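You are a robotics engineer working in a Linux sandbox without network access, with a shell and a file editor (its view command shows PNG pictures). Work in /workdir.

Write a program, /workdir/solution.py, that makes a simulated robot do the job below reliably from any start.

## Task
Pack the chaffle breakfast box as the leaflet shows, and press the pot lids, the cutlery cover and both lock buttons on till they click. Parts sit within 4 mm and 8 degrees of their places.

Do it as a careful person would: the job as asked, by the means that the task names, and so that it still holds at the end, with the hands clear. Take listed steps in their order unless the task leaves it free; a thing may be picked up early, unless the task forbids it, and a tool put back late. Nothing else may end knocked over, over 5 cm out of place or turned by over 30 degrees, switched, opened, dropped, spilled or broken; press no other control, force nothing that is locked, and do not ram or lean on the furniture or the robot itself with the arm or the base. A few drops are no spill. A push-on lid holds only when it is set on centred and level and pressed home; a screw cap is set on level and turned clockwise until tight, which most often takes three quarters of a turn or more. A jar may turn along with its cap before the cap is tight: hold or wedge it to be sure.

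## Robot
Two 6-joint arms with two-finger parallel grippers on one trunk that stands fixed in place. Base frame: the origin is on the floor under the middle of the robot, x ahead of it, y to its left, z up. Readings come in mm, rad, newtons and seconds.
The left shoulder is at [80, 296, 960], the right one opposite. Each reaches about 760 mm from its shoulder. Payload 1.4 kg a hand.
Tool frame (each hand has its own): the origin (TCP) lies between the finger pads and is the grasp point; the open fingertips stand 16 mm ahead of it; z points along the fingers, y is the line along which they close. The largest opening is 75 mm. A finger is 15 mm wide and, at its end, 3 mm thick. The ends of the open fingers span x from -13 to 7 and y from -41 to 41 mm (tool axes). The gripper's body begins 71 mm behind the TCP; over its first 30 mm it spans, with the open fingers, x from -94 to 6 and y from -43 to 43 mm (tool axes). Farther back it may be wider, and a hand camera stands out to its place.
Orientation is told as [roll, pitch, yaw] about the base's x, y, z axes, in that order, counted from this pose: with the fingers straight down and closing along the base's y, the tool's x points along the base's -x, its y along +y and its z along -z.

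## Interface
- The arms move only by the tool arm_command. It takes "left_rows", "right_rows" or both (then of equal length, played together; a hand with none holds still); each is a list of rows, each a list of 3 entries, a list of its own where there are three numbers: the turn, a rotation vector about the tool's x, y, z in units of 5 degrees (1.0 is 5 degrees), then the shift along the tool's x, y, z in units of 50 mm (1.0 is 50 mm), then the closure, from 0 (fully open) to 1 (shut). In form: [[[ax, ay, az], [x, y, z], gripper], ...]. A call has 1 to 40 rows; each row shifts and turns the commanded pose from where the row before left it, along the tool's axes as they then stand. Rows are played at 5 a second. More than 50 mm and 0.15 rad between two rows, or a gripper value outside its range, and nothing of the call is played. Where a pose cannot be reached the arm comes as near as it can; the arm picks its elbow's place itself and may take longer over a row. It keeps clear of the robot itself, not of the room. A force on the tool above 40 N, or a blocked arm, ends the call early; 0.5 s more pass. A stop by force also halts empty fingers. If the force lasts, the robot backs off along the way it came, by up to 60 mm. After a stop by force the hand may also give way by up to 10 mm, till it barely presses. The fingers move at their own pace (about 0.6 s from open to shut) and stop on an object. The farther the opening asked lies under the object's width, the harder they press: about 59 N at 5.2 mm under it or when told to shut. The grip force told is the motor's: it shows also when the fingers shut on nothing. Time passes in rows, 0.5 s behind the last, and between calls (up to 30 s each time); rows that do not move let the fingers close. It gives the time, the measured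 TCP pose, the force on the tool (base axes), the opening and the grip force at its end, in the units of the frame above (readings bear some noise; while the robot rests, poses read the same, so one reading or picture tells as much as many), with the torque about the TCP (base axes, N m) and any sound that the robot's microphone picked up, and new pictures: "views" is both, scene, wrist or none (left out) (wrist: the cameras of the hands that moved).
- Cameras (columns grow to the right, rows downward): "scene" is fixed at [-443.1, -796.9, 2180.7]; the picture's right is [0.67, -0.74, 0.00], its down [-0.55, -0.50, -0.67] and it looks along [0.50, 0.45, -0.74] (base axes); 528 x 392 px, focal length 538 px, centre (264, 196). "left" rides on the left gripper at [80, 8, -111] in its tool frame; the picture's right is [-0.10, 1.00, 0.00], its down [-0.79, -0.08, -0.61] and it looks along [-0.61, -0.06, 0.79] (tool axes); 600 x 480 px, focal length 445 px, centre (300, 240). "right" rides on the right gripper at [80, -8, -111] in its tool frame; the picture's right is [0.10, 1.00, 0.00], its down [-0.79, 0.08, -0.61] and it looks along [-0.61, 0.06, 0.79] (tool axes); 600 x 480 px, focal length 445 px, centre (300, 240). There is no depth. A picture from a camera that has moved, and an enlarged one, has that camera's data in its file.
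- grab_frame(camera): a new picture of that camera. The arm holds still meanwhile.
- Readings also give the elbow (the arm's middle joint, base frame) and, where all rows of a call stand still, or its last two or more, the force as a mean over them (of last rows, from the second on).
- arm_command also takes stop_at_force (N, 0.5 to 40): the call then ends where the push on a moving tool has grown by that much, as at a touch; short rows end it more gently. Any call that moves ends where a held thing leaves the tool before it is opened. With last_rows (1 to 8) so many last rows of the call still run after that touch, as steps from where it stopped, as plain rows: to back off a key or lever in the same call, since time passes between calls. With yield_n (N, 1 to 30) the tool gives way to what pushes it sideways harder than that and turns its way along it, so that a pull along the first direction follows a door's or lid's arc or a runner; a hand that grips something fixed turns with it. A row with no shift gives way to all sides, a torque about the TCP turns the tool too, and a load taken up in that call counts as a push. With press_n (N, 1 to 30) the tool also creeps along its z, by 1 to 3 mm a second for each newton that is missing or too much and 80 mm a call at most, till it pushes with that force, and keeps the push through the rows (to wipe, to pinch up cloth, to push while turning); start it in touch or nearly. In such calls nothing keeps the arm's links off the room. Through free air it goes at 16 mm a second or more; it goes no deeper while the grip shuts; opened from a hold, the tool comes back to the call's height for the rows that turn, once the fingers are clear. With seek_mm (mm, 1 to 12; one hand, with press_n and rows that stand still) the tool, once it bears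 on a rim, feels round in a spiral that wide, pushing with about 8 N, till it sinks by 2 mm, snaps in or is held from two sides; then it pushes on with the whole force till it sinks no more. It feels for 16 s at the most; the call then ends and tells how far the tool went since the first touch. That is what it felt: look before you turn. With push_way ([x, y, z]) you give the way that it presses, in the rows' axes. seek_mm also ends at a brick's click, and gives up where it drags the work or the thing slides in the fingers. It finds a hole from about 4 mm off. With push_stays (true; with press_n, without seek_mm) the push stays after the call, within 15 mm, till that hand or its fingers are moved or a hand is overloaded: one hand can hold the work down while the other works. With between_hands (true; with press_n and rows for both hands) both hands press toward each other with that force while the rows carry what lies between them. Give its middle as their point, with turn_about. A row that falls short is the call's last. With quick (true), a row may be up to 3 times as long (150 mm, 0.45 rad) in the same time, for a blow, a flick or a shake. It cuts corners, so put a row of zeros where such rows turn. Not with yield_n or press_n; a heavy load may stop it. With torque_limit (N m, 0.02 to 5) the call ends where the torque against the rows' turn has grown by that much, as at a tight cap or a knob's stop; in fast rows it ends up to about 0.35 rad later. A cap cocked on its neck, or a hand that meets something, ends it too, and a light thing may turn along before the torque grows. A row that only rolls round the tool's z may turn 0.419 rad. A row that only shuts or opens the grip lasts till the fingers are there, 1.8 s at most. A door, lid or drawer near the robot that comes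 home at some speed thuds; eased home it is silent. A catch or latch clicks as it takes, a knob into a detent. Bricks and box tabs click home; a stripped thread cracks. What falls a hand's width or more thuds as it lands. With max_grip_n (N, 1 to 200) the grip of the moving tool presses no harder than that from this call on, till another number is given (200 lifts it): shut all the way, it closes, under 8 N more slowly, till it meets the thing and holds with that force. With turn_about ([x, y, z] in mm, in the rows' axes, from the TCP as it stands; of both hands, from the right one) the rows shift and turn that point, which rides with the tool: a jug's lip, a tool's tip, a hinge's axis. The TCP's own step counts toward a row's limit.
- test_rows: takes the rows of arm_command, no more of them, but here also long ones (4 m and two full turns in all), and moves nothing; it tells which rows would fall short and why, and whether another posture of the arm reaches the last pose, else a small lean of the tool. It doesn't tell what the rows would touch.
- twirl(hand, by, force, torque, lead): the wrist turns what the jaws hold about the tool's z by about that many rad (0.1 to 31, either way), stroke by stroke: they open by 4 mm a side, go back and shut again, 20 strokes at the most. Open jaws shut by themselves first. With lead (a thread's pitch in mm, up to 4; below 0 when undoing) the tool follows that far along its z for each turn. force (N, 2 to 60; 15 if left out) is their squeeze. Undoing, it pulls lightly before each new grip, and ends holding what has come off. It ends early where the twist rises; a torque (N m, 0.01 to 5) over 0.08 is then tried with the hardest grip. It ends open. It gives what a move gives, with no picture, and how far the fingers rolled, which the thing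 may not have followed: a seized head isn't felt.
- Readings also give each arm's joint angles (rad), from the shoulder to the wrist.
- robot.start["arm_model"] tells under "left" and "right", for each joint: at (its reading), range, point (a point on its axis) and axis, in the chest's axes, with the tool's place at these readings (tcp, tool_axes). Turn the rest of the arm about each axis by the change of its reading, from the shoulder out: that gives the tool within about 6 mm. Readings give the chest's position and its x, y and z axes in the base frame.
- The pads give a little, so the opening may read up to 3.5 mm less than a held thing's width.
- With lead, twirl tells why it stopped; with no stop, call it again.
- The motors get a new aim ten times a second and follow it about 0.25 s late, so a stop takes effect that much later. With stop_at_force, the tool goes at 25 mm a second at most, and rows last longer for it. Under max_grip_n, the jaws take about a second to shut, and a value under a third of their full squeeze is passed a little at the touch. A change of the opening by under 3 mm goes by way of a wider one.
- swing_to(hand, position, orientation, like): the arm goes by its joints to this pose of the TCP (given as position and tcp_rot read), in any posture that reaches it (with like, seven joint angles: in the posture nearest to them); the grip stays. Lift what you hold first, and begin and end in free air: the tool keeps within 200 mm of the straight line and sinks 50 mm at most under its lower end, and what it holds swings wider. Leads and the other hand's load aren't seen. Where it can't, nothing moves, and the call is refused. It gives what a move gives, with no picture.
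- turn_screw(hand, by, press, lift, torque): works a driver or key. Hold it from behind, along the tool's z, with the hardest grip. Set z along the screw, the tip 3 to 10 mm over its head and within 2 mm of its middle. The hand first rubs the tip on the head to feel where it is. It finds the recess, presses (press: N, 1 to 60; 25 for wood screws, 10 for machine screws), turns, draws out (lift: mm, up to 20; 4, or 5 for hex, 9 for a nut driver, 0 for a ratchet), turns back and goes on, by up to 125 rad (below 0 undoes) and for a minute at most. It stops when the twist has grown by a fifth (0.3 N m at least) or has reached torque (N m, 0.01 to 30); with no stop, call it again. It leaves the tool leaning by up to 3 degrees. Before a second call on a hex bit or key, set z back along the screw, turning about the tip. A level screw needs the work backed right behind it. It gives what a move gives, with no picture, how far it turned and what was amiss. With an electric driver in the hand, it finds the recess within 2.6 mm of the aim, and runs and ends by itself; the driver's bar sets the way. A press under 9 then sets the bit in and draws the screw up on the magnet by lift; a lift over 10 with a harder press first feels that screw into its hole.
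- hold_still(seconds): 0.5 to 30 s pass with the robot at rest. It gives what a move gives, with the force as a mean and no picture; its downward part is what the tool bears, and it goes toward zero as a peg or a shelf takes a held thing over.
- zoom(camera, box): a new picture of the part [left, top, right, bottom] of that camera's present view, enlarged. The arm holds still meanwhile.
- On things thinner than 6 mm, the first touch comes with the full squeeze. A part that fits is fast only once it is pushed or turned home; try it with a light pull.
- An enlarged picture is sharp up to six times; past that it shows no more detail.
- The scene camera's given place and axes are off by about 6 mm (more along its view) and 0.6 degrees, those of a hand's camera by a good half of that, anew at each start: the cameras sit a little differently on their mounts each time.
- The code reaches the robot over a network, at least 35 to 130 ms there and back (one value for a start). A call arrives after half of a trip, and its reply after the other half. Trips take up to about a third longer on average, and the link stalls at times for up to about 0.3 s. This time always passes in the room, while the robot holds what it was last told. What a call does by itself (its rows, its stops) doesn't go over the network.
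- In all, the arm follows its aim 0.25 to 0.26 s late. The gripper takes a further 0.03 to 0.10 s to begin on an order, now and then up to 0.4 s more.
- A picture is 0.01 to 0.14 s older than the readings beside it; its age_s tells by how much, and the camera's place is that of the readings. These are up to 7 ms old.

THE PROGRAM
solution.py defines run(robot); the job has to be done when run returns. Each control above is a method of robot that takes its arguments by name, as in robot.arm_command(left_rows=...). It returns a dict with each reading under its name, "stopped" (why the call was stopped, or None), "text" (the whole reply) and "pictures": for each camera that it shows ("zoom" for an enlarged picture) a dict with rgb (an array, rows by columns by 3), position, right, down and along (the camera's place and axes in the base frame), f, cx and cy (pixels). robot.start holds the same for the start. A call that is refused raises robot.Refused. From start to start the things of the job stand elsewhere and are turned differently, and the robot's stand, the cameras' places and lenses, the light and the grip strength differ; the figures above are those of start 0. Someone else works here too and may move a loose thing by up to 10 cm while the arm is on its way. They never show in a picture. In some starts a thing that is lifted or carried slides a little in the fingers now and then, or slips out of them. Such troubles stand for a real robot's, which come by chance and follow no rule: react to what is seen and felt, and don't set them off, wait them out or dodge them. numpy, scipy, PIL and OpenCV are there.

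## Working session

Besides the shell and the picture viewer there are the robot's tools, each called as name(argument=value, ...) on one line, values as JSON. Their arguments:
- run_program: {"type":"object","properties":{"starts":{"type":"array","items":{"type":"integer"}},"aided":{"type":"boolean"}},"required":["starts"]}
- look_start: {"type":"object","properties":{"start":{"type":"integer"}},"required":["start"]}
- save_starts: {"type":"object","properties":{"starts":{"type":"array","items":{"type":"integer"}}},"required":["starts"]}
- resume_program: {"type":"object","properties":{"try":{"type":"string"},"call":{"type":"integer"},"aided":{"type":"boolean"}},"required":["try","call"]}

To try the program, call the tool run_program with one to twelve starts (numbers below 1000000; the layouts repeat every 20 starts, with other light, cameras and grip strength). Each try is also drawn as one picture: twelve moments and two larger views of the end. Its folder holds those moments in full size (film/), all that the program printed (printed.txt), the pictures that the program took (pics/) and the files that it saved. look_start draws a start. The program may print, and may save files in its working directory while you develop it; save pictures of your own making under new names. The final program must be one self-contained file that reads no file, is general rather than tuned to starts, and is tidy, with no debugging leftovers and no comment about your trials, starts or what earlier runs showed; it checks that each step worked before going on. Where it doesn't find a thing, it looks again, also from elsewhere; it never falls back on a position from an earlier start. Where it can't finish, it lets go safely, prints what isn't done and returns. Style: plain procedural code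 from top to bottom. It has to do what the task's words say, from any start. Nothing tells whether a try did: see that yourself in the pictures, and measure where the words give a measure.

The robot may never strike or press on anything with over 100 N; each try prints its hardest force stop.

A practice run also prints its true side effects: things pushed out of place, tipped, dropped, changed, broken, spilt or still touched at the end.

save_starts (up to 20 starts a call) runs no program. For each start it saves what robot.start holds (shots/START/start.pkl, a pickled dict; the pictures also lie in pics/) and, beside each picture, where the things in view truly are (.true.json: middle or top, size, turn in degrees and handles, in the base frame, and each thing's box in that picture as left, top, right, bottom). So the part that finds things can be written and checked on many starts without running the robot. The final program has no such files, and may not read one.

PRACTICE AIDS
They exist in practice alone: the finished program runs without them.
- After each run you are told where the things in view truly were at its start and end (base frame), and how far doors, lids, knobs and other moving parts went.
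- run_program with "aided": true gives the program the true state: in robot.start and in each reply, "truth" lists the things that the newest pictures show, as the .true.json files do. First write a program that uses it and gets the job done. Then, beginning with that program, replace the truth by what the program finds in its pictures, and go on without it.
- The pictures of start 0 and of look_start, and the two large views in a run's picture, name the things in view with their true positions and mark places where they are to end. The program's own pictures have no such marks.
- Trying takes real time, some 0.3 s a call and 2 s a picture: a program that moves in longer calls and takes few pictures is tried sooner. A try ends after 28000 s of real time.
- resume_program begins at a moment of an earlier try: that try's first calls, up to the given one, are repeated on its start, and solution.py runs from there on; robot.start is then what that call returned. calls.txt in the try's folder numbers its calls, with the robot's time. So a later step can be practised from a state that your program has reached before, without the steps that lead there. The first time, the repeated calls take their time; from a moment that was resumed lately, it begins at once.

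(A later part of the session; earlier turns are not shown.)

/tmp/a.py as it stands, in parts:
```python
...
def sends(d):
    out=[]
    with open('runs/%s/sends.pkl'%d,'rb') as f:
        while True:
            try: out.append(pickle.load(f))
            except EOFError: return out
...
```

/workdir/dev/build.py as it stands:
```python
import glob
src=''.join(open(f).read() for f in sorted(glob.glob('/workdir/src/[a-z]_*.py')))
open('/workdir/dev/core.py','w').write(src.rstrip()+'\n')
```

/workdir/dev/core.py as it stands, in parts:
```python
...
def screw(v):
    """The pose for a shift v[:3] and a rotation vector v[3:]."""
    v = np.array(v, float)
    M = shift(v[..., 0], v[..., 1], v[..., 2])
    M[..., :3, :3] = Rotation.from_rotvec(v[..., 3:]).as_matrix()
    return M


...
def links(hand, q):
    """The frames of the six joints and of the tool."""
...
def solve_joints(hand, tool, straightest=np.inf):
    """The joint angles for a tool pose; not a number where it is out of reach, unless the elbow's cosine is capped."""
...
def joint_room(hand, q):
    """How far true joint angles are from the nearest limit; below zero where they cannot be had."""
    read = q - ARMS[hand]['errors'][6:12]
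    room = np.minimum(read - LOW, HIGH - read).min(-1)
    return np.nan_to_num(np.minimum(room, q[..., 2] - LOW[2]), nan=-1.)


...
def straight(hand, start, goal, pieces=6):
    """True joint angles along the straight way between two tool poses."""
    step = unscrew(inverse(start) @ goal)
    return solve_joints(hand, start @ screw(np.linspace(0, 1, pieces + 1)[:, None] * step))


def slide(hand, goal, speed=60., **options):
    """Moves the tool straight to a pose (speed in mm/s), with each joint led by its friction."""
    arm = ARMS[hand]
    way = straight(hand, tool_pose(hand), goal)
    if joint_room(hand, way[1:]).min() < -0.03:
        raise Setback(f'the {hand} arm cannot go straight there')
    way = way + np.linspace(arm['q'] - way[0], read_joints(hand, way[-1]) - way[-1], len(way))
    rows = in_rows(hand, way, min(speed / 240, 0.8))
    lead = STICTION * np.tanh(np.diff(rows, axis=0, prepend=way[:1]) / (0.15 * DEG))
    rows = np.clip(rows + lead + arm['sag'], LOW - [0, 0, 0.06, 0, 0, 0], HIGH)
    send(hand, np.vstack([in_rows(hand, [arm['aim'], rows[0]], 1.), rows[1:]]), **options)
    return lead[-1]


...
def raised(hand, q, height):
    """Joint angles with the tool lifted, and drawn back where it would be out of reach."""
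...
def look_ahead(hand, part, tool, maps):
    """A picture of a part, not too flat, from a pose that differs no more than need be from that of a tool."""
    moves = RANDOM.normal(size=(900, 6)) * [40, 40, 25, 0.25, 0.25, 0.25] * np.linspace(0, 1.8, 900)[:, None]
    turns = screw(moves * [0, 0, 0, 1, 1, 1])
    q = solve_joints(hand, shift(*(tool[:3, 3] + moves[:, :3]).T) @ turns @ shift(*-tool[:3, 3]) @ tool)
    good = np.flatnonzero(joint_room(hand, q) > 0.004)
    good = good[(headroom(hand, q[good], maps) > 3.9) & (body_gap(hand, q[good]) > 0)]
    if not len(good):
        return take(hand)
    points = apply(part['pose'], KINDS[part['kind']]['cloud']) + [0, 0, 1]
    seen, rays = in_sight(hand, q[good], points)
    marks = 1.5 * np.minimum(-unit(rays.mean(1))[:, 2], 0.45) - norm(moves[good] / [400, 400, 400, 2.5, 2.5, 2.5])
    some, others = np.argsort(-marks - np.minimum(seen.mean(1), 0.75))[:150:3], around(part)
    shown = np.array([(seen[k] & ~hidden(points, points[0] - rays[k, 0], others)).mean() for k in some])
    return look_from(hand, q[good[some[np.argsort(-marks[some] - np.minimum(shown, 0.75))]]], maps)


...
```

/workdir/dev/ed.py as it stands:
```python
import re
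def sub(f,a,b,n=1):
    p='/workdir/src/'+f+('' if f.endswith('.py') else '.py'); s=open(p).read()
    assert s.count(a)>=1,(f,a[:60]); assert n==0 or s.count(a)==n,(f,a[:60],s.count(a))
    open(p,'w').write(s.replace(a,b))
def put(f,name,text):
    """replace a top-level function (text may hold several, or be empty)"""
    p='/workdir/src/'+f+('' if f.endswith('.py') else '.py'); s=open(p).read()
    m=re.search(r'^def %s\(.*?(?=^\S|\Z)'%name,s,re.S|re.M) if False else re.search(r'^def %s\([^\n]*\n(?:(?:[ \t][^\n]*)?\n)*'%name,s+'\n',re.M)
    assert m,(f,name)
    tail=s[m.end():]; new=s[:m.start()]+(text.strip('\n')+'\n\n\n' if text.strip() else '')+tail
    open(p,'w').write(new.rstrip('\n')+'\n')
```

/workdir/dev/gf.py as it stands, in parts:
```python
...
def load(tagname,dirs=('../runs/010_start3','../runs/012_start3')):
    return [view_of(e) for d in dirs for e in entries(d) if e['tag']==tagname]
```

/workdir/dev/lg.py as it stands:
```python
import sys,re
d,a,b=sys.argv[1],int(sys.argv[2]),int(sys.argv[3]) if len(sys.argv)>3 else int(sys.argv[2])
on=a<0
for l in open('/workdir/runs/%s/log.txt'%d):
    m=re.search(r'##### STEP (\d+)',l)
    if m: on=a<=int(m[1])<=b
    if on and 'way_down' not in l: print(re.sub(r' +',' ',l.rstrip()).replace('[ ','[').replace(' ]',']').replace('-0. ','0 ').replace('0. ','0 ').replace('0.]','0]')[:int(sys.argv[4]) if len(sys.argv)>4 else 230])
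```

run_program(starts=[30,72,53,34,35,57,79,86])

```text
start 30: the program ran to its end; ended at 1331 s after 933 calls; force stops 0; side effects: none; picture: runs/030_start30/film.png
truly, at the start (base frame, mm): breakfast box middle [573.0, -96.0, 778.0], turned -95.0 degrees; long divider middle [636.0, 196.0, 775.0], turned -102.0 degrees; short divider middle [605.0, 203.0, 775.0], turned -102.0 degrees; short divider middle [573.0, 210.0, 775.0], turned -102.0 degrees; ice pack middle [784.0, 276.0, 766.0], turned -152.0 degrees; chaffle half middle [348.0, 134.0, 767.0], turned -156.0 degrees; chaffle half middle [438.0, 141.0, 770.0], turned -99.0 degrees; chaffle half middle [414.0, 327.0, 772.0], turned -13.0 degrees; chaffle half middle [719.0, 86.0, 763.0], turned 131.0 degrees; sausage link middle [324.0, 290.0, 750.0], turned 24.0 degrees; sausage link middle [533.0, 365.0, 750.0], turned -53.0 degrees; syrup pot middle [433.0, -158.0, 759.0], turned -164.0 degrees; cream cheese pot middle [391.0, -28.0, 759.0], turned -173.0 degrees; breakfast box lid middle [598.0, -400.0, 748.0], turned -90.0 degrees; travel fork middle [396.0, -478.0, 744.0], turned -89.0 degrees; travel spoon middle [353.0, -450.0, 744.0], turned -90.0 degrees
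truly, at the end (base frame, mm): breakfast box middle [420.0, -74.0, 778.0], turned -95.0 degrees; breakfast box lid middle [420.0, -75.0, 810.0], turned -96.0 degrees; travel fork middle [431.0, -76.0, 811.0], turned -95.0 degrees; travel spoon middle [407.0, -74.0, 811.0], turned -95.0 degrees; cutlery cover middle [420.0, -75.0, 816.0], turned -96.0 degrees; lock button middle [432.0, 48.0, 815.0], turned 133.0 degrees; sausage board middle [412.0, 291.0, 744.0], turned -107.0 degrees; linen caddy middle [553.0, 660.0, 771.0], turned -90.0 degrees; toast rack middle [454.0, 139.0, 751.0], turned -99.0 degrees; divider stand middle [569.0, 207.0, 752.0], turned -84.0 degrees
ended, setbacks 2 failed []

start 72: the program ran to its end; ended at 308 s after 195 calls; force stops 0; side effects: none; picture: runs/030_start72/film.png
truly, at the start (base frame, mm): breakfast box middle [557.0, 116.0, 778.0], turned -87.0 degrees; long divider middle [662.0, 366.0, 775.0], turned -92.0 degrees; short divider middle [630.0, 367.0, 775.0], turned -92.0 degrees; short divider middle [598.0, 368.0, 775.0], turned -92.0 degrees; ice pack middle [801.0, 348.0, 766.0], turned -72.0 degrees; chaffle half middle [356.0, 458.0, 763.0], turned -109.0 degrees; chaffle half middle [328.0, 347.0, 763.0], turned 100.0 degrees; chaffle half middle [427.0, 187.0, 763.0], turned 82.0 degrees; chaffle half middle [550.0, 588.0, 763.0], turned 60.0 degrees; sausage link middle [430.0, 463.0, 759.0], turned -78.0 degrees; sausage link middle [522.0, 473.0, 750.0], turned -141.0 degrees; syrup pot middle [361.0, 220.0, 759.0], turned 162.0 degrees; cream cheese pot middle [399.0, 49.0, 759.0], turned -102.0 degrees; breakfast box lid middle [597.0, -177.0, 748.0], turned -91.0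 degrees; travel fork middle [391.0, -279.0, 744.0], turned -90.0 degrees; travel spoon middle [348.0, -251.0, 744.0], turned -85.0 degrees
truly, at the end (base frame, mm): breakfast box middle [466.0, 163.0, 778.0], turned -88.0 degrees; long divider middle [604.0, 378.0, 775.0], turned -113.0 degrees; short divider middle [574.0, 390.0, 775.0], turned -113.0 degrees; short divider middle [544.0, 402.0, 775.0], turned -113.0 degrees; ice pack middle [801.0, 348.0, 766.0], turned -72.0 degrees; chaffle half middle [356.0, 458.0, 763.0], turned -109.0 degrees; chaffle half middle [328.0, 347.0, 763.0], turned 100.0 degrees; chaffle half middle [331.0, 220.0, 763.0], turned 89.0 degrees; chaffle half middle [550.0, 588.0, 763.0], turned 60.0 degrees; sausage link middle [430.0, 463.0, 759.0], turned -78.0 degrees; sausage link middle [522.0, 473.0, 750.0], turned -141.0 degrees; syrup pot middle [352.0, 581.0, 759.0], turned -81.0 degrees; cream cheese pot middle [340.0, 7.0, 759.0], turned -127.0 degrees; breakfast box lid middle [597.0, -177.0, 748.0], turned -91.0 degrees; travel fork middle [391.0, -279.0, 744.0], turned -90.0 degrees; travel spoon middle [348.0, -251.0, 744.0], turned -85.0 degrees
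ended, setbacks 5 failed [(0, 'the left arm cannot go straight there')]

start 53: the program ran to its end; ended at 1803 s after 1225 calls; force stops 0; side effects: none; picture: runs/030_start53/film.png
truly, at the start (base frame, mm): breakfast box middle [536.0, -92.0, 778.0], turned -94.0 degrees; long divider middle [735.0, 120.0, 775.0], turned -102.0 degrees; short divider middle [704.0, 127.0, 775.0], turned -102.0 degrees; short divider middle [673.0, 134.0, 775.0], turned -102.0 degrees; ice pack middle [677.0, 285.0, 766.0], turned 178.0 degrees; chaffle half middle [566.0, 296.0, 763.0], turned 139.0 degrees; chaffle half middle [421.0, 160.0, 770.0], turned -98.0 degrees; chaffle half middle [383.0, 389.0, 768.0], turned -88.0 degrees; chaffle half middle [485.0, 151.0, 770.0], turned -98.0 degrees; sausage link middle [451.0, 283.0, 756.0], turned 150.0 degrees; sausage link middle [287.0, 225.0, 750.0], turned -90.0 degrees; syrup pot middle [298.0, -20.0, 759.0], turned -150.0 degrees; cream cheese pot middle [400.0, -40.0, 759.0], turned 100.0 degrees; breakfast box lid middle [548.0, -400.0, 748.0], turned -90.0 degrees; travel fork middle [343.0, -384.0, 744.0], turned -94.0 degrees; travel spoon middle [287.0, -374.0, 744.0], turned -83.0 degrees
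truly, at the end (base frame, mm): breakfast box middle [387.0, -46.0, 778.0], turned -95.0 degrees; breakfast box lid middle [386.0, -46.0, 810.0], turned -95.0 degrees; travel fork middle [398.0, -48.0, 811.0], turned -95.0 degrees; travel spoon middle [374.0, -45.0, 811.0], turned -95.0 degrees; cutlery cover middle [386.0, -46.0, 816.0], turned -95.0 degrees; lock button middle [397.0, 77.0, 815.0], turned 170.0 degrees; lock button middle [376.0, -168.0, 815.0], turned 143.0 degrees; sausage board middle [388.0, 295.0, 744.0], turned -90.0 degrees; toast rack middle [282.0, -239.0, 751.0], turned -62.0 degrees; linen caddy middle [503.0, 660.0, 771.0], turned -90.0 degrees
ended, setbacks 6 failed []

start 34: the program ran to its end; ended at 1439 s after 1000 calls; force stops 0; side effects: none; picture: runs/030_start34/film.png
truly, at the start (base frame, mm): breakfast box middle [586.0, -23.0, 778.0], turned -91.0 degrees; long divider middle [713.0, 189.0, 775.0], turned -105.0 degrees; short divider middle [682.0, 197.0, 775.0], turned -105.0 degrees; short divider middle [651.0, 205.0, 775.0], turned -105.0 degrees; ice pack middle [537.0, 412.0, 766.0], turned -108.0 degrees; chaffle half middle [333.0, 405.0, 763.0], turned -97.0 degrees; chaffle half middle [744.0, 307.0, 763.0], turned 12.0 degrees; chaffle half middle [419.0, 255.0, 754.0], turned -151.0 degrees; chaffle half middle [433.0, 113.0, 768.0], turned 100.0 degrees; sausage link middle [397.0, 435.0, 754.0], turned 119.0 degrees; sausage link middle [337.0, 177.0, 750.0], turned 124.0 degrees; syrup pot middle [441.0, -3.0, 759.0], turned -172.0 degrees; cream cheese pot middle [378.0, 65.0, 759.0], turned 177.0 degrees; breakfast box lid middle [599.0, -342.0, 748.0], turned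 -87.0 degrees; travel fork middle [403.0, -400.0, 744.0], turned -90.0 degrees; travel spoon middle [348.0, -441.0, 744.0], turned -99.0 degrees
truly, at the end (base frame, mm): breakfast box middle [427.0, -33.0, 778.0], turned -91.0 degrees; ice pack middle [346.0, 159.0, 766.0], turned -87.0 degrees; breakfast box lid middle [429.0, -32.0, 810.0], turned -91.0 degrees; travel spoon middle [417.0, -32.0, 811.0], turned -90.0 degrees; cutlery cover middle [429.0, -32.0, 816.0], turned -91.0 degrees; lock button middle [429.0, 90.0, 815.0], turned 118.0 degrees; lock button middle [426.0, -156.0, 815.0], turned -22.0 degrees; sausage board middle [438.0, 345.0, 744.0], turned -90.0 degrees; toast rack middle [448.0, 190.0, 751.0], turned -90.0 degrees; linen caddy middle [553.0, 710.0, 771.0], turned -90.0 degrees
ended, setbacks 6 failed [(5, 'the ice pack has slid in the fingers')]

start 35: the program ran to its end; ended at 1061 s after 755 calls; force stops 0; side effects: none; picture: runs/030_start35/film.png
truly, at the start (base frame, mm): breakfast box middle [537.0, -53.0, 778.0], turned -89.0 degrees; long divider middle [581.0, 204.0, 775.0], turned -105.0 degrees; short divider middle [551.0, 213.0, 775.0], turned -105.0 degrees; short divider middle [520.0, 221.0, 775.0], turned -105.0 degrees; ice pack middle [647.0, 393.0, 766.0], turned 0.0 degrees; chaffle half middle [532.0, 362.0, 763.0], turned -30.0 degrees; chaffle half middle [282.0, 148.0, 763.0], turned -59.0 degrees; chaffle half middle [654.0, 61.0, 763.0], turned -87.0 degrees; chaffle half middle [725.0, 204.0, 763.0], turned 148.0 degrees; sausage link middle [360.0, 445.0, 759.0], turned 88.0 degrees; sausage link middle [423.0, 368.0, 759.0], turned -7.0 degrees; syrup pot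 middle [313.0, -143.0, 759.0], turned 85.0 degrees; cream cheese pot middle [406.0, -23.0, 759.0], turned -33.0 degrees; breakfast box lid middle [548.0, -350.0, 748.0], turned -90.0 degrees; travel fork middle [339.0, -400.0, 744.0], turned -92.0 degrees; travel spoon middle [282.0, -378.0, 744.0], turned -97.0 degrees
truly, at the end (base frame, mm): breakfast box middle [444.0, -6.0, 778.0], turned -90.0 degrees; breakfast box lid middle [443.0, -5.0, 810.0], turned -90.0 degrees; travel fork middle [455.0, -3.0, 811.0], turned -90.0 degrees; travel spoon middle [432.0, -5.0, 811.0], turned -90.0 degrees; cutlery cover middle [443.0, -5.0, 816.0], turned 90.0 degrees; lock button middle [444.0, 117.0, 815.0], turned -155.0 degrees; lock button middle [444.0, -129.0, 815.0], turned 156.0 degrees; sausage board middle [394.0, 391.0, 744.0], turned -84.0 degrees; toast rack middle [398.0, 190.0, 751.0], turned -90.0 degrees; divider stand middle [554.0, 213.0, 752.0], turned -107.0 degrees; linen caddy middle [503.0, 710.0, 771.0], turned -90.0 degrees
ended, setbacks 0 failed []

start 57: the program ran to its end; ended at 1161 s after 820 calls; force stops 0; side effects: none; picture: runs/030_start57/film.png
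truly, at the start (base frame, mm): breakfast box middle [532.0, -162.0, 778.0], turned 89.0 degrees; long divider middle [614.0, 127.0, 775.0], turned -88.0 degrees; short divider middle [582.0, 126.0, 775.0], turned -88.0 degrees; short divider middle [550.0, 125.0, 775.0], turned -88.0 degrees; ice pack middle [514.0, 249.0, 766.0], turned -177.0 degrees; chaffle half middle [497.0, 118.0, 763.0], turned 104.0 degrees; chaffle half middle [630.0, 296.0, 763.0], turned -129.0 degrees; chaffle half middle [785.0, 160.0, 763.0], turned -132.0 degrees; chaffle half middle [651.0, 6.0, 763.0], turned -169.0 degrees; sausage link middle [518.0, 335.0, 750.0], turned -117.0 degrees; sausage link middle [417.0, 357.0, 750.0], turned -127.0 degrees; syrup pot middle [280.0, 231.0, 759.0], turned -40.0 degrees; cream cheese pot middle [390.0, -7.0, 759.0], turned -96.0 degrees; breakfast box lid middle [548.0, -450.0, 748.0], turned -90.0 degrees; travel fork middle [344.0, -500.0, 744.0], turned -81.0 degrees; travel spoon middle [275.0, -473.0, 744.0], turned 83.0 degrees
truly, at the end (base frame, mm): breakfast box middle [410.0, -89.0, 778.0], turned 80.0 degrees; breakfast box lid middle [410.0, -89.0, 810.0], turned 80.0 degrees; travel fork middle [398.0, -86.0, 811.0], turned 80.0 degrees; travel spoon middle [422.0, -90.0, 811.0], turned 80.0 degrees; cutlery cover middle [410.0, -89.0, 816.0], turned -100.0 degrees; lock button middle [432.0, 32.0, 815.0], turned 148.0 degrees; lock button middle [389.0, -210.0, 815.0], turned 145.0 degrees; sausage board middle [373.0, 257.0, 744.0], turned -88.0 degrees; linen caddy middle [503.0, 610.0, 771.0], turned -90.0 degrees; toast rack middle [398.0, 90.0, 751.0], turned -90.0 degrees
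ended, setbacks 1 failed []

start 79: the program ran to its end; ended at 1704 s after 1133 calls; force stops 0; side effects: none; picture: runs/030_start79/film.png
truly, at the start (base frame, mm): breakfast box middle [552.0, -79.0, 778.0], turned -96.0 degrees; long divider middle [755.0, 113.0, 775.0], turned -77.0 degrees; short divider middle [724.0, 106.0, 775.0], turned -77.0 degrees; short divider middle [693.0, 99.0, 775.0], turned -77.0 degrees; ice pack middle [704.0, 275.0, 766.0], turned -130.0 degrees; chaffle half middle [438.0, 410.0, 763.0], turned -7.0 degrees; chaffle half middle [356.0, 198.0, 769.0], turned 42.0 degrees; chaffle half middle [552.0, 195.0, 763.0], turned 108.0 degrees; chaffle half middle [789.0, 364.0, 763.0], turned 115.0 degrees; sausage link middle [364.0, 335.0, 756.0], turned -44.0 degrees; sausage link middle [440.0, 234.0, 759.0], turned 86.0 degrees; syrup pot middle [375.0, -122.0, 759.0], turned 110.0 degrees; cream cheese pot middle [378.0, -15.0, 759.0], turned 81.0 degrees; breakfast box lid middle [590.0, -386.0, 748.0], turned -89.0 degrees; travel fork middle [393.0, -435.0, 744.0], turned -90.0 degrees; travel spoon middle [348.0, -453.0, 744.0], turned -95.0 degrees
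truly, at the end (base frame, mm): breakfast box middle [409.0, -38.0, 778.0], turned -96.0 degrees; sausage link middle [464.0, 112.0, 766.0], turned 81.0 degrees; breakfast box lid middle [410.0, -39.0, 810.0], turned -96.0 degrees; travel spoon middle [399.0, -38.0, 811.0], turned -96.0 degrees; cutlery cover middle [410.0, -39.0, 816.0], turned -96.0 degrees; lock button middle [396.0, -161.0, 815.0], turned 53.0 degrees; lock button middle [422.0, 84.0, 815.0], turned 79.0 degrees; toast rack middle [448.0, 140.0, 751.0], turned -90.0 degrees; linen caddy middle [553.0, 660.0, 771.0], turned -90.0 degrees
ended, setbacks 8 failed [(4, 'the sausage is not where it was')]

start 86: the program ran to its end; ended at 1377 s after 937 calls; force stops 0; side effects: none; picture: runs/030_start86/film.png
truly, at the start (base frame, mm): breakfast box middle [578.0, 0.0, 778.0], turned -85.0 degrees; long divider middle [670.0, 250.0, 775.0], turned -84.0 degrees; short divider middle [638.0, 247.0, 775.0], turned -84.0 degrees; short divider middle [607.0, 243.0, 775.0], turned -84.0 degrees; ice pack middle [601.0, 481.0, 766.0], turned -43.0 degrees; chaffle half middle [357.0, 311.0, 763.0], turned 7.0 degrees; chaffle half middle [392.0, 152.0, 763.0], turned 178.0 degrees; chaffle half middle [778.0, 140.0, 763.0], turned 77.0 degrees; chaffle half middle [523.0, 460.0, 763.0], turned 105.0 degrees; sausage link middle [695.0, 397.0, 750.0], turned -13.0 degrees; sausage link middle [529.0, 351.0, 750.0], turned -52.0 degrees; syrup pot middle [423.0, 74.0, 759.0], turned 50.0 degrees; cream cheese pot middle [352.0, 4.0, 759.0], turned -95.0 degrees; breakfast box lid middle [598.0, -300.0, 748.0], turned -90.0 degrees; travel fork middle [312.0, -379.0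, 744.0], turned -85.0 degrees; travel spoon middle [379.0, -323.0, 744.0], turned -99.0 degrees
truly, at the end (base frame, mm): breakfast box middle [432.0, -12.0, 778.0], turned -86.0 degrees; breakfast box lid middle [431.0, -13.0, 810.0], turned -86.0 degrees; travel spoon middle [419.0, -14.0, 811.0], turned -85.0 degrees; cutlery cover middle [431.0, -13.0, 816.0], turned -86.0 degrees; lock button middle [423.0, 110.0, 815.0], turned -1.0 degrees; lock button middle [441.0, -135.0, 815.0], turned -13.0 degrees; sausage board middle [438.0, 395.0, 744.0], turned -90.0 degrees; toast rack middle [448.0, 240.0, 751.0], turned -90.0 degrees; divider stand middle [602.0, 247.0, 752.0], turned -71.0 degrees
ended, setbacks 3 failed []
```

```bash
cd /workdir; for s in 30 72 53 34 35 57 79 86; do echo "== $s"; grep -E "!!!|GIVING|TIME" runs/030_start$s/log.txt | cut -c1-170; grep "CHECKPOINT step 20" runs/030_start$s/log.txt; done
```

```text
== 30
 920.3 c645 p149 recover !!! the pot lid is not where it was [42.6, 62.7]
1174.2 c833 p182 recover !!! the spoon is not where it was [0.2, 14.0]
1322.6 c929 p212 === CHECKPOINT step 20 call 929 cpu 175 rss 385 04:28
== 72
 292.4 c186 p54 recover !!! the left arm cannot go straight there [18.2, 74.7]
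 292.4 c186 p54 recover !!! the left arm cannot go straight there [18.2, 74.7]
 292.4 c186 p54 recover !!! the left arm cannot go straight there [18.2, 74.7]
 292.4 c186 p54 recover !!! the left arm cannot go straight there [18.2, 74.7]
 292.4 c186 p54 recover !!! the left arm cannot go straight there [18.2, 74.7]
 292.4 c186 p54 GIVING UP STEP 0 the left arm cannot go straight there
== 53
 512.7 c328 p81 recover !!! the short divider has shifted [28.2, 6.0]
 969.3 c651 p141 recover !!! the chaffle is not where it was [29.3, 27.9]
1109.8 c751 p165 recover !!! the cheese pot is not where it was [59.4, 42.5]
1231.1 c820 p199 recover !!! the cheese pot is not to be seen [59.4, 42.5]
1397.9 c916 p235 recover !!! the cheese pot is not where it was [48.5, 55.7]
1414.4 c927 p240 recover !!! the cheese pot is not where it was [48.5, 44.0]
1794.2 c1221 p294 === CHECKPOINT step 20 call 1221 cpu 260 rss 540 04:39
== 34
 619.1 c422 p91 recover !!! the ice pack sits askew [28.3, 21.8]
 624.6 c423 p91 recover !!! no hand can get hold of the ice pack [28.3, 21.8]
 648.4 c436 p97 recover !!! the ice pack is not where it was [30.5, 21.8]
 677.2 c459 p108 recover !!! the ice pack is not where it was [33.6, 21.8]
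 696.5 c479 p118 recover !!! no hand can get hold of the ice pack [33.6, 21.8]
 742.1 c506 p127 GIVING UP STEP 5 the ice pack has slid in the fingers
 920.8 c625 p149 recover !!! the chaffle is not where it was [31.5, 16.6]
1428.9 c996 p213 === CHECKPOINT step 20 call 996 cpu 202 rss 374 04:31
== 35
1051.3 c751 p152 === CHECKPOINT step 20 call 751 cpu 132 rss 312 04:21
== 57
 898.2 c626 p128 recover !!! the box is not where it was [49.5, 2.4]
1153.0 c816 p163 === CHECKPOINT step 20 call 816 cpu 147 rss 356 04:24
== 79
 517.0 c314 p78 recover !!! the short divider is not where it was [27.5, 6.0]
 598.5 c362 p90 recover !!! the short divider sits askew [6.0, 6.0]
 803.9 c506 p114 recover !!! the left arm stopped: stopped in row 11 (left hand): the held thing left the tool; the commanded pose is now the measured one [0.7, 17.2]
 825.7 c521 p120 recover !!! the sausage is not where it was [26.8, 17.2]
 843.3 c535 p126 recover !!! the sausage is not where it was [31.4, 17.2]
 859.0 c548 p132 recover !!! the sausage is not where it was [31.4, 17.2]
 880.5 c562 p138 recover !!! the sausage is not where it was [27.6, 17.2]
 900.3 c575 p144 GIVING UP STEP 4 the sausage is not where it was
1552.6 c1016 p231 recover !!! the fingers met something beside the button [41.7, 39.8]
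1694.4 c1129 p251 === CHECKPOINT step 20 call 1129 cpu 227 rss 349 04:35
== 86
 191.8 c124 p40 recover !!! the fingers did not shut on the pot lid [48.2, 68.0]
 200.0 c128 p41 recover !!! the pot lid is not where it was [48.2, 72.1]
1286.5 c873 p190 recover !!! the spoon is not where it was [41.7, 40.0]
1367.3 c933 p204 === CHECKPOINT step 20 call 933 cpu 180 rss 388 04:29
```

```bash
cd /workdir; python3 dev/lg.py 030_start72 0 0 200
```

```text
 141.2 c77 p35 ##### STEP 0 long divider
 141.2 c77 p35 box_goal -> [571. 118.] [476. 168.] ['cheese pot', 'syrup pot', 'chaffle']
 141.2 c77 p35 grab left cheese pot [413. 50 759.] mark 15.39 which 0 span 38 lean0 roll0 at [-4. 0 22.] slant [0 0 0]
 148.7 c80 p36 observe cheese pot s0.95 d[0.8 -0.1 -0.3 -0.1 -0.1 -0.5] warp [0 0 -0.8 0 0.1 -0]
 150.7 c82 p36 settle -> [-0.6 0.3 -1.7]
 153.9 c85 p36 lower -> [21.4 10.7 0] left 0.94 F [1. -1. 2.] xy [0.8 -0.1]
 156.3 c87 p36 grab -> opening 37.00
 158.0 c89 p37 set_down left cheese pot [355. 5. 740] drop 0.00 lean1 roll0
 160.7 c91 p38 observe cheese pot s0.76 d[0.7 -0.9 0 -0.4 -0.1 -0] warp [0 0 0 0 0 0]
 163.4 c93 p38 lower -> [-3.5] left -1.66 F [0 0 2.] xy [-0.6 0.2]
 167.0 c96 p38 grab left syrup pot [374. 221. 759.] mark 15.36 which 0 span 38 lean1 roll0 at [-1. 0 35.] slant [0 0 0]
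 172.2 c99 p39 observe syrup pot s1.00 d[-0.7 1.4 -0.4 0.1 0.1 0.8] warp [0.1 -0.1 -1. 0.1 0 0]
 175.6 c102 p39 lower -> [10.2 0] left 0.84 F [0 0 1.] xy [1.1 -0]
 178.3 c104 p39 grab -> opening 36.60
 179.8 c106 p40 set_down left syrup pot [365. 585. 740] drop 0.00 lean1 roll0
 186.0 c108 p41 observe syrup pot s0.94 d[0.1 1.1 -1.2 0.2 -0.2 0] warp [0 0 0 0 0 -0]
 188.9 c110 p41 lower -> [-3.5] left -1.86 F [-2. -2. -0] xy [0.1 0.2]
 192.1 c113 p41 grab left chaffle [440 189. 763.] mark 14.13 which 0 span 13 lean22 roll0 at [-5. 0 39.] slant [0 0 0]
 198.5 c116 p42 observe chaffle s0.97 d[2.9 1.1 -2.7 0 -0.1 -0.5] warp [-0.1 -0.1 -0.8 0 0 -0]
 203.9 c121 p42 lower -> [12.6 0] left -0.01 F [0 1. 0] xy [-1.7 0.3]
 206.8 c123 p42 grab -> opening 12.40
 208.4 c125 p43 set_down left chaffle [345. 220 740] drop 0.00 lean22 roll0
 211.1 c127 p44 observe chaffle s0.84 d[0.4 0.2 0 -0.2 -1.8 0.2] warp [0 0 0 0 0 0]
 216.9 c131 p44 lower -> [-3.5] left -2.54 F [1. 2. 4.] xy [-1.5 -2.]
 220.4 c134 p44 grab left box [571. 118. 779.] mark 9.35 which 1 span 10 lean1 roll0 at [-4. -78. 44.] slant [0 0 0]
 223.7 c137 p45 observe box s0.73 d[0.5 0.2 0.1 -0.1 -0.1 -0.3] warp [0.1 -0.1 0.2 -0.1 0 0]
 228.7 c141 p45 settle -> [1.4 -1.6 0.1]
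 231.7 c144 p45 lower -> [22. 11. 0] left -1.46 F [0 -1. 1.] xy [-0.9 0.2]
 233.6 c146 p45 grab -> opening 9.90
 233.6 c146 p45 drag box [-55.3 -92. -0.2 0 0 0] lean1 roll0
 239.5 c149 p45 settle -> [3.3 -1.4 -0.1]
 241.9 c151 p45 drag -> [476. 167. 779.]
 243.3 c153 p46 observe box s0.62 d[3.7 2.6 -0.1 0.1 0.1 -1.1] warp [0.2 -0.2 -0.3 0 0 -0]
 243.3 c153 p46 grab left short divider [612. 370 775.] mark 6.87 which 0 span 7 UNSOUND lean14 roll8 at [-4. 0 39.] slant [8. 0 -5.]
 250.8 c156 p47 observe stand s0.76 d[-0.7 -0.2 0 0 0 0.1] short divider s0.96 d[-0.4 -0.2 -0.1 0.1 0 0.1] warp [-0.1 0.2 -0.6 0.2 -0.1 0]
 254.0 c159 p47 settle -> [-1.4 -0.2 -1.6]
 257.1 c162 p47 lower -> [23. 11.5 0] left -1.32 F [6. 1. -1.] xy [-1.8 -0.2]
 261.5 c165 p47 grab -> opening 2.70
 262.4 c166 p47 drag stand [-5.3 -39.3 0 0 0 -15.3] lean15 roll8
 268.8 c170 p47 drag -> [608. 376. 752.]
 268.8 c170 p47 look_for stand
 280.7 c182 p53 find_again -> stand True [613. 373. 752.] -112.50
 280.7 c182 p53 refit_riders -> (np.False_, -4) (np.False_, -3) (np.False_, 9)
 280.7 c182 p53 look_for -> [613. 373. 752.] [0 0 1.]
 280.7 c182 p53 grab left long divider [643. 360 772.] mark 11.32 which 0 span 4 lean40 roll0 at [27. 0 50] slant [4. 0 -1.]
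 289.8 c185 p54 observe stand s0.62 d[3.3 0.2 0 0 0 0.3] long divider s0.98 d[1. -2. 0 -2.6 0.1 0.2] warp [0 0.1 1.5 0.3 0 -0.2]
 292.4 c186 p54 recover !!! the left arm cannot go straight there [18.2, 74.7]
 292.4 c186 p54 recover !!! the left arm cannot go straight there [18.2, 74.7]
 292.4 c186 p54 recover !!! the left arm cannot go straight there [18.2, 74.7]
 292.4 c186 p54 recover !!! the left arm cannot go straight there [18.2, 74.7]
 292.4 c186 p54 recover !!! the left arm cannot go straight there [18.2, 74.7]
 292.4 c186 p54 GIVING UP STEP 0 the left arm cannot go straight there
```

```bash
cd /workdir; sed -n 60,218p src/d_space.py; cat > /tmp/s1.py <<'E'
import sys,pickle,numpy as np
np.set_printoptions(precision=3,suppress=True,linewidth=200)
S=[]
with open('/workdir/runs/%s/sends.pkl'%sys.argv[1],'rb') as f:
    try:
        while 1: S.append(pickle.load(f))
    except EOFError: pass
for s in S[int(sys.argv[2]):int(sys.argv[3]) if len(sys.argv)>3 else None]: print(s[0],'aim',s[3],'q',s[4],s[5].round(),*s[6:])
E
python3 /tmp/s1.py 030_start72 -8; tail -12 runs/030_start72/calls.txt | cut -c1-150
```

```text
FINGER_CLOUD = finger_cloud()
BODY_CLOUD = np.vstack([block_cloud(corners, 16) for corners in BODY + CAMERA])


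def fingers(opening):
    return FINGER_CLOUD[:, :3] + FINGER_CLOUD[:, 3:] * [0, opening / 2, 0]


def over_cells(tools, points, openings=0.):
    """For points that ride with tools, their heights and their cells in the flattened map. A fourth column tells the finger."""
    rows = np.concatenate([tools[:, :3, :3], tools[:, :3, 1:2] * np.reshape(openings, (-1, 1, 1)) / 2, tools[:, :3, 3:]], -1)
    rows[:, :2, 4] -= ORIGIN
    columns = np.c_[points, np.zeros((len(points), 4 - points.shape[1])), np.ones(len(points))].astype(np.float32)
    x, y, z = (rows[:, k].astype(np.float32) @ columns.T for k in range(3))
    return z, x.astype(np.int32) * MAP_SIZE[1] + y.astype(np.int32)


def above(tools, points, heights):
    z, cell = over_cells(tools, points)
    return (z - heights.take(cell, mode='clip')).min(1)


def clearance(tools, openings, maps):
    """For each tool pose, how many of the margins the hand keeps; 0 where it collides."""
    level = np.zeros(len(tools), int)
    for first in range(0, len(tools), 1000):
        some = np.arange(first, min(first + 1000, len(tools)))
        z, cell = over_cells(tools[some], FINGER_CLOUD, openings[some])
        for heights in maps:
            free = (z > heights.take(cell, mode='clip')).all(1)
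            if heights is maps[0]:
                free[free] = above(tools[some[free]], BODY_CLOUD, maps[3]) > 4
            some, z, cell = some[free], z[free], cell[free]
            level[some] += 1
    return level


ARM_BALLS = np.array([(1, 0, 0, z, 48) for z in (0, 90, 180, 264)] + [(2, x, 0, 57, 52) for x in (60, 120, 185, 252)]
                     + [(3, 60, 0, -72, 44), (4, 0, 0, 0, 42),
                        (6, -44, 0, -125, 36), (6, -44, 30, -78, 52), (6, -44, -30, -78, 52),
                        (6, -22, 25, -30, 36), (6, -22, -25, -30, 36), (6, 0, 25, 0, 22), (6, 0, -25, 0, 22),
                        (6, 86, 0, -120, 26), (6, 35, 0, -120, 26)], float)


def balls(hand, q):
    F = links(hand, q)
    return np.stack([apply(F[int(b[0])], [b[1:4]])[..., 0, :] for b in ARM_BALLS], -2)


def body_gap(hand, q):
    """How far the hand is from where it would meet its own upper arm, the arms' plate or the trunk."""
    centres = balls(hand, q)[..., 9:, :]
    along = apply(inverse(links(hand, q)[1]), centres)
    gaps = [norm(along - np.clip(along, 0, [0, 0, 264])) - 50,
            norm(np.maximum(centres[..., ::2] - [150, 890], 0)) - 8,
            norm(np.maximum(abs(centres[..., :2]) - [90, 130], 0))]
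    return (np.min(gaps, 0) - ARM_BALLS[9:, 4]).min(-1)


def carried(hand):
    """The corners of the part in the hand, in the tool frame."""
    part = ARMS[hand]['part']
    return apply(part['grasp'], KINDS[part['kind']]['cloud']) if part else np.zeros((0, 3))


def arm_gap(hand, q, other_q=None):
    """The distance between the arms, with what they hold, for each set of joint angles."""
    clouds = []
    for h, angles in ((hand, q), (OTHER[hand], true_joints(OTHER[hand]) if other_q is None else other_q)):
        load = carried(h)
        load = load[::len(load) // 24 + 1]
        clouds.append((np.concatenate([balls(h, angles), apply(links(h, angles)[6], load)], -2),
                       np.r_[ARM_BALLS[:, 4], np.full(len(load), 15.)]))
    (a, ra), (b, rb) = clouds
    return (norm(a[..., :, None, :] - b[..., None, :, :]) - ra[:, None] - rb).min((-1, -2))


def headroom(hand, q, maps):
    """How far the arm and its load stay above the things on the table."""
    cloud = np.vstack([BODY_CLOUD, fingers(ARMS[hand]['opening']), carried(hand)])
    wrist = balls(hand, q)[:, 6:10] - [0, 0, 40]
    return np.minimum(above(links(hand, q)[6], cloud, maps[-1]), (wrist[..., 2] - maps[-1][cells(wrist)]).min(1))


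def raised(hand, q, height):
    """Joint angles with the tool lifted, and drawn back where it would be out of reach."""
    tool = links(hand, q)[6]
    inward = unit(shoulder(hand)[:2] - tool[:2, 3])
    for back in (0, 10, 25, 50, 90):
        new = solve_joints(hand, shift(*(inward * back), height) @ tool)
        new[3] = min(new[3], HIGH[3] - 0.02 + ARMS[hand]['errors'][9])
        if joint_room(hand, new) > 0:
            return new
    return q


def home(hand):
    s = SIDE[hand]
    return solve_joints(hand, shift(290, 440 * s, 950) @ about(2, 0.55 * s) @ about(1, np.pi - 0.1))


def route(hand, goal, maps):
    """A way for the joints that passes over everything, or None. An open pot is kept level."""
    start, part = true_joints(hand), ARMS[hand]['part']
    full = bool(part) and KINDS[part['kind']].get('full', False)

    def gaps(q):
        lean = np.arccos(np.clip((links(hand, q)[6] @ part['grasp'])[:, 2, 2], -1, 1)).max() / DEG if full else 0
        return np.array([headroom(hand, q, maps).min(), arm_gap(hand, q).min(), body_gap(hand, q).min(), 12 - lean])
    least = np.minimum([10, 25, 0, 0], gaps(np.array([start, goal])) - [1, 4, 1, 3])
    ways = [[start, goal]]
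    for height in (25, 55, 90, 140):
        a, b = raised(hand, start, height), raised(hand, goal, height)
        ways += [[start, b, goal], [start, a, goal], [start, a, b, goal]]
    a, b = solve_joints(hand, links(hand, np.array([start, goal]))[6] @ shift(z=-70))
    ways += [way for way in ([start, b, goal], [start, a, goal], [start, a, b, goal]) if joint_room(hand, np.array(way[1:-1])).min() > 0]
    back = start + (home(hand) - start) * [1, 0, 0, 0, 0, 0]
    ways += [[start, via, raised(hand, goal, 70), goal] for via in (back, (start + home(hand)) / 2)]
    ways += [[start, raised(hand, start, 70), home(hand), raised(hand, goal, 70), goal]]
    for direct, way in itertools.product((True, False) if full else (False, True), ways):
        if direct:
            tools = links(hand, way)[6]
            way = np.vstack([start] + [straight(hand, a, b)[1:] for a, b in zip(tools, tools[1:])])
            if joint_room(hand, way[1:]).min() < -0.01 or abs(np.diff(way, axis=0)).max() > 1:
                continue
        if (gaps(in_rows(hand, way, 0.3)) >= least).all():
            return list(way)
    return None


def stand_aside(hand):
    """Takes a hand out of the middle; what it holds keeps its lean."""
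    maps, goal = relief(), home(hand)
    if ARMS[hand]['part']:
        tools = about(2, SIDE[hand] * (true_joints(hand)[0] - goal[0]) + RANDOM.normal(size=300) * 0.3) @ tool_pose(hand)
        tools[:, :3, 3] = RANDOM.uniform([300, 380, 850], [450, 520, 980], (300, 3)) * [1, SIDE[hand], 1]
        q = solve_joints(hand, tools)
        q = q[joint_room(hand, q) > 0.05]
        q = q[(headroom(hand, q, maps) > 20) & (body_gap(hand, q) > 5)]
        goal = min(q, key=lambda angles: norm(angles - goal), default=true_joints(hand))
    travel(hand, goal, maps)


def travel(hand, goal, maps=None, rest=0):
    """Brings an arm to true joint angles through free air; the other arm makes way if need be.

    An arm that is or was nearly stretched takes longer to come to rest.
    """
    maps, other, loaded = maps or relief(), OTHER[hand], bool(ARMS[hand]['part'])
    may_yield = norm(true_joints(other) - home(other)) > 0.1 and norm(goal - home(hand)) > 0 and not ARMS[other]['part']
    way = None if may_yield and arm_gap(hand, goal) < 30 else route(hand, goal, maps)
    if way is None and may_yield:
        travel(other, home(other), maps)
        way = route(hand, goal, maps)
    if way is None:
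        raise Setback(f'no free way for the {hand} arm')
    stretched = min(q[2] for q in way) < 0.95
    way = np.clip([ARMS[hand]['aim']] + [read_joints(hand, q) + ARMS[hand]['sag'] for q in way[1:]], LOW - [0, 0, 0.06, 0, 0, 0], HIGH)
    send(hand, in_rows(hand, way, 0.7 if loaded or stretched else 1., loaded or stretched), rest * (7 if stretched else 1))
left aim [0.071 1.367 0.394 1.183 2.232 1.127] q [0.071 1.385 0.348 1.211 2.232 1.127] [-4. -0.  1.] slide g None
left aim [-0.549  0.053  1.873  1.147  1.572 -0.02 ] q [-0.542  0.062  1.859  1.154  1.577 -0.01 ] [4. 2. 2.] travel make_safe None
right aim [-0.299 -0.189  1.917  1.344  1.513 -1.93 ] q [-0.302 -0.184  1.917  1.34   1.515 -1.927] [ 1. -1.  0.] grip make_safe None
right aim [-0.535  0.087  1.847  1.19   1.594  0.068] q [-0.533  0.081  1.852  1.192  1.591  0.066] [ 2. -0.  0.] travel make_safe None
left aim [-0.549  0.053  1.873  1.147  1.572 -0.02 ] q [-0.544  0.064  1.859  1.155  1.577 -0.01 ] [2. 0. 1.] grip make_safe None
left aim [-0.552  0.053  1.873  1.147  1.57  -0.02 ] q [-0.547  0.062  1.862  1.155  1.577 -0.015] [ 0.  0. -0.] travel make_safe None
right aim [-0.535  0.087  1.847  1.19   1.594  0.068] q [-0.532  0.081  1.852  1.192  1.591  0.065] [0. 1. 0.] grip make_safe None
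right aim [-0.535  0.087  1.847  1.19   1.595  0.067] q [-0.532  0.081  1.852  1.192  1.591  0.067] [ 0.  0. -1.] travel make_safe None
184 289.8 s arm_command
185 289.9 s grab_frame
186 292.4 s arm_command
187 294.3 s arm_command
188 295.4 s arm_command
189 299.1 s arm_command
190 299.9 s arm_command
191 304.0 s arm_command
192 304.8 s arm_command
193 305.9 s arm_command
194 306.8 s arm_command
195 307.8 s arm_command
```

```bash
cd /workdir; cat > /tmp/e1.py <<'E'
import sys; sys.path.insert(0,'/workdir/dev')
from ed import *
sub('c_arm','''    return solve_joints(hand, start @ screw(np.linspace(0, 1, pieces + 1)[:, None] * step))''','''    return solve_joints(hand, start @ screw(np.linspace(0, 1, pieces + 1)[:, None] * step), 0.9999)''')
sub('c_arm','''    if joint_room(hand, way[1:]).min() < -0.03:
        raise''','''    room = joint_room(hand, way)
    if room[-1] < -0.03 or room.min() < min(room[0], 0) - 0.03:
        raise''')
sub('j_handling','''    if not len(good):
        return tool
''','''    if not len(good):
        return links(hand, raised(hand, solve_joints(hand, tool, 0.9999), least))[6]
''')
E
python3 /tmp/e1.py; python3 dev/build.py; python3 dev/lg.py 030_start34 5 5 220
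```

```text
 568.9 c385 p85 ##### STEP 5 ice pack
 568.9 c385 p85 grab left ice pack [532. 420 766.] mark 12.22 which 0 span 24 lean23 roll0 at [-4. 0 54.] slant [0 0 0]
 579.2 c388 p86 observe ice pack s1.00 d[1.7 0.2 -0.4 0 0 -0] warp [-0.2 0 -0.9 0 0 -0]
 584.9 c394 p86 lower -> [8.6 0] left -0.85 F [5. 0 -0] xy [-1.2 -0.2]
 587.4 c397 p86 grab -> opening 23.50
 588.9 c399 p87 set_down left ice pack [492. 27. 743.] drop 24.03 lean23 roll0
 600.5 c403 p89 observe box s0.82 d[-0.2 0.6 0 0 0 0.1] ice pack s0.94 d[-1.1 0.2 1.9 -0.1 0 0.3] warp [0.6 -0.2 -0.3 0 0.1 0.1]
 611.1 c415 p89 lower -> [56. 51. 44.3 37.5 30.8 24.] left 21.79 F [0 -1. -1.] xy [-1.5 1.2]
 612.9 c417 p89 settle -> [-2.8 0.8 -0.7]
 619.1 c422 p91 observe box s0.82 d[0.5 0.2 0 0 0 -0.1] ice pack s0.90 d[-0.9 -2.4 0.3 -2.9 -0.1 -0.1] warp [0.5 -0.3 -0.1 -0.1 0.1 0]
 619.1 c422 p91 seat_error -> ice pack [-0.6 1.3 7.1] 10.32
 619.1 c422 p91 recover !!! the ice pack sits askew [28.3, 21.8]
 624.6 c423 p91 recover !!! no hand can get hold of the ice pack [28.3, 21.8]
 624.6 c423 p91 look_for ice pack
 637.5 c433 p96 find_anyhow -> ice pack [(array([498., 29., 764.]), array([-0.44, 0.13, 0.89]))]
 637.5 c433 p96 look_for -> [495. 17. 788.] [-0.44 0.13 0.89]
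 637.5 c433 p96 seat_error -> ice pack [2.4 -9.4 17.9] 27.42
 637.5 c433 p96 grab left ice pack [495. 17. 788.] mark 8.90 which 0 span 24 lean29 roll8 at [-20 0 53.] slant [0 0 0]
 648.4 c436 p97 observe box s0.85 d[0 -0.1 0 0 0 -0.1] ice pack s0.17 d[0.1 0 0 0 0 -0.1] warp [-0.1 0 -0.1 0 0 -0]
 648.4 c436 p97 recover !!! the ice pack is not where it was [30.5, 21.8]
 648.4 c436 p97 look_for box
 657.2 c446 p102 find_again -> box True [427. -28. 779.] -90.18
 657.2 c446 p102 refit_riders -> (True, 7)
 657.2 c446 p102 look_for -> [427. -28. 779.] [0 0 1.]
 657.2 c446 p102 look_for ice pack
 667.0 c456 p107 find_anyhow -> ice pack [(array([503., 33., 767.]), array([-0.4 , 0.39, 0.83]))]
 667.0 c456 p107 look_for -> [493. 21. 789.] [-0.4 0.39 0.83]
 667.0 c456 p107 seat_error -> ice pack [0.4 -6.2 19.7] 34.18
 667.0 c456 p107 grab left ice pack [493. 21. 789.] mark 5.39 which 0 span 27 lean17 roll17 at [-30 0 53.] slant [-9. 0 6.]
 677.2 c459 p108 observe box s0.86 d[0.1 0 0 0.1 0 0.1] ice pack s0.31 d[-0.1 0 0.2 0 0.1 0.1] warp [0 -0.2 0.7 0.2 0 0]
 677.2 c459 p108 recover !!! the ice pack is not where it was [33.6, 21.8]
 677.2 c459 p108 look_for box
 686.3 c469 p113 find_again -> box True [426. -28. 779.] -90.20
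 686.3 c469 p113 refit_riders -> (True, 22)
 686.3 c469 p113 look_for -> [426. -28. 779.] [0 0 1.]
 686.3 c469 p113 look_for ice pack
 696.5 c479 p118 find_anyhow -> ice pack [(array([512., 24., 754.]), array([-0.17, -0.39, 0.9]))]
 696.5 c479 p118 look_for -> [501. 28. 778.] [-0.17 -0.39 0.9]
 696.5 c479 p118 seat_error -> ice pack [8.3 1.8 8.] 25.20
 696.5 c479 p118 recover !!! no hand can get hold of the ice pack [33.6, 21.8]
 696.5 c479 p118 look_for ice pack
 710.2 c489 p123 find_anyhow -> ice pack [(array([506., 23., 755.]), array([-0.26, -0.28, 0.92]))]
 710.2 c489 p123 look_for -> [498. 30 780] [-0.26 -0.28 0.92]
 710.2 c489 p123 seat_error -> ice pack [5.4 3.1 9.8] 22.66
 710.2 c489 p123 grab left ice pack [498. 30 780] mark 8.32 which 0 span 24 lean17 roll16 at [-32. 0 60] slant [0 0 0]
 720.2 c492 p124 observe box s0.77 d[0.1 -0.1 0 0 0 -0.1] ice pack s0.55 d[-2.6 -2.8 -1.9 -0.4 -0.5 1.6] warp [0 0 0.1 0 -0.1 -0]
 725.9 c497 p124 lower -> [9.6 0] left 1.46 F [0 0 1.] xy [0.8 -0.6]
 727.7 c499 p124 grab -> opening 23.70
 729.8 c501 p125 set_down left ice pack [493. 26. 744.] drop 17.93 lean19 roll0
 742.1 c506 p127 in_hand True slid [9.4 -0.5 -6.8 4.9 4.6 1.2]
 742.1 c506 p127 observe box s0.83 d[-0.5 1.4 0 0 0 -0.1] ice pack s0.67 d[0.1 0.8 0.2 1.6 0 -0.1] warp [0.3 -0.1 0.7 -0.1 0 -0.1]
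 742.1 c506 p127 GIVING UP STEP 5 the ice pack has slid in the fingers
 742.1 c506 p127 set_down left ice pack [340 165. 740] drop 0.00 lean16 roll7
 748.2 c508 p128 in_hand True slid [-12.9 0.3 16.4 0.2 -0.8 -0.1]
 748.2 c508 p128 observe ice pack s0.94 d[0 -0.1 -0.1 0 -0.1 0] warp [0 0 0 0 0 -0]
 752.2 c512 p128 lower -> [-3.5] left -4.18 F [-2. 1. 1.] xy [0.8 0.4]
 764.7 c520 p128 === CHECKPOINT step 6 call 520 cpu 122 rss 343 04:13
```

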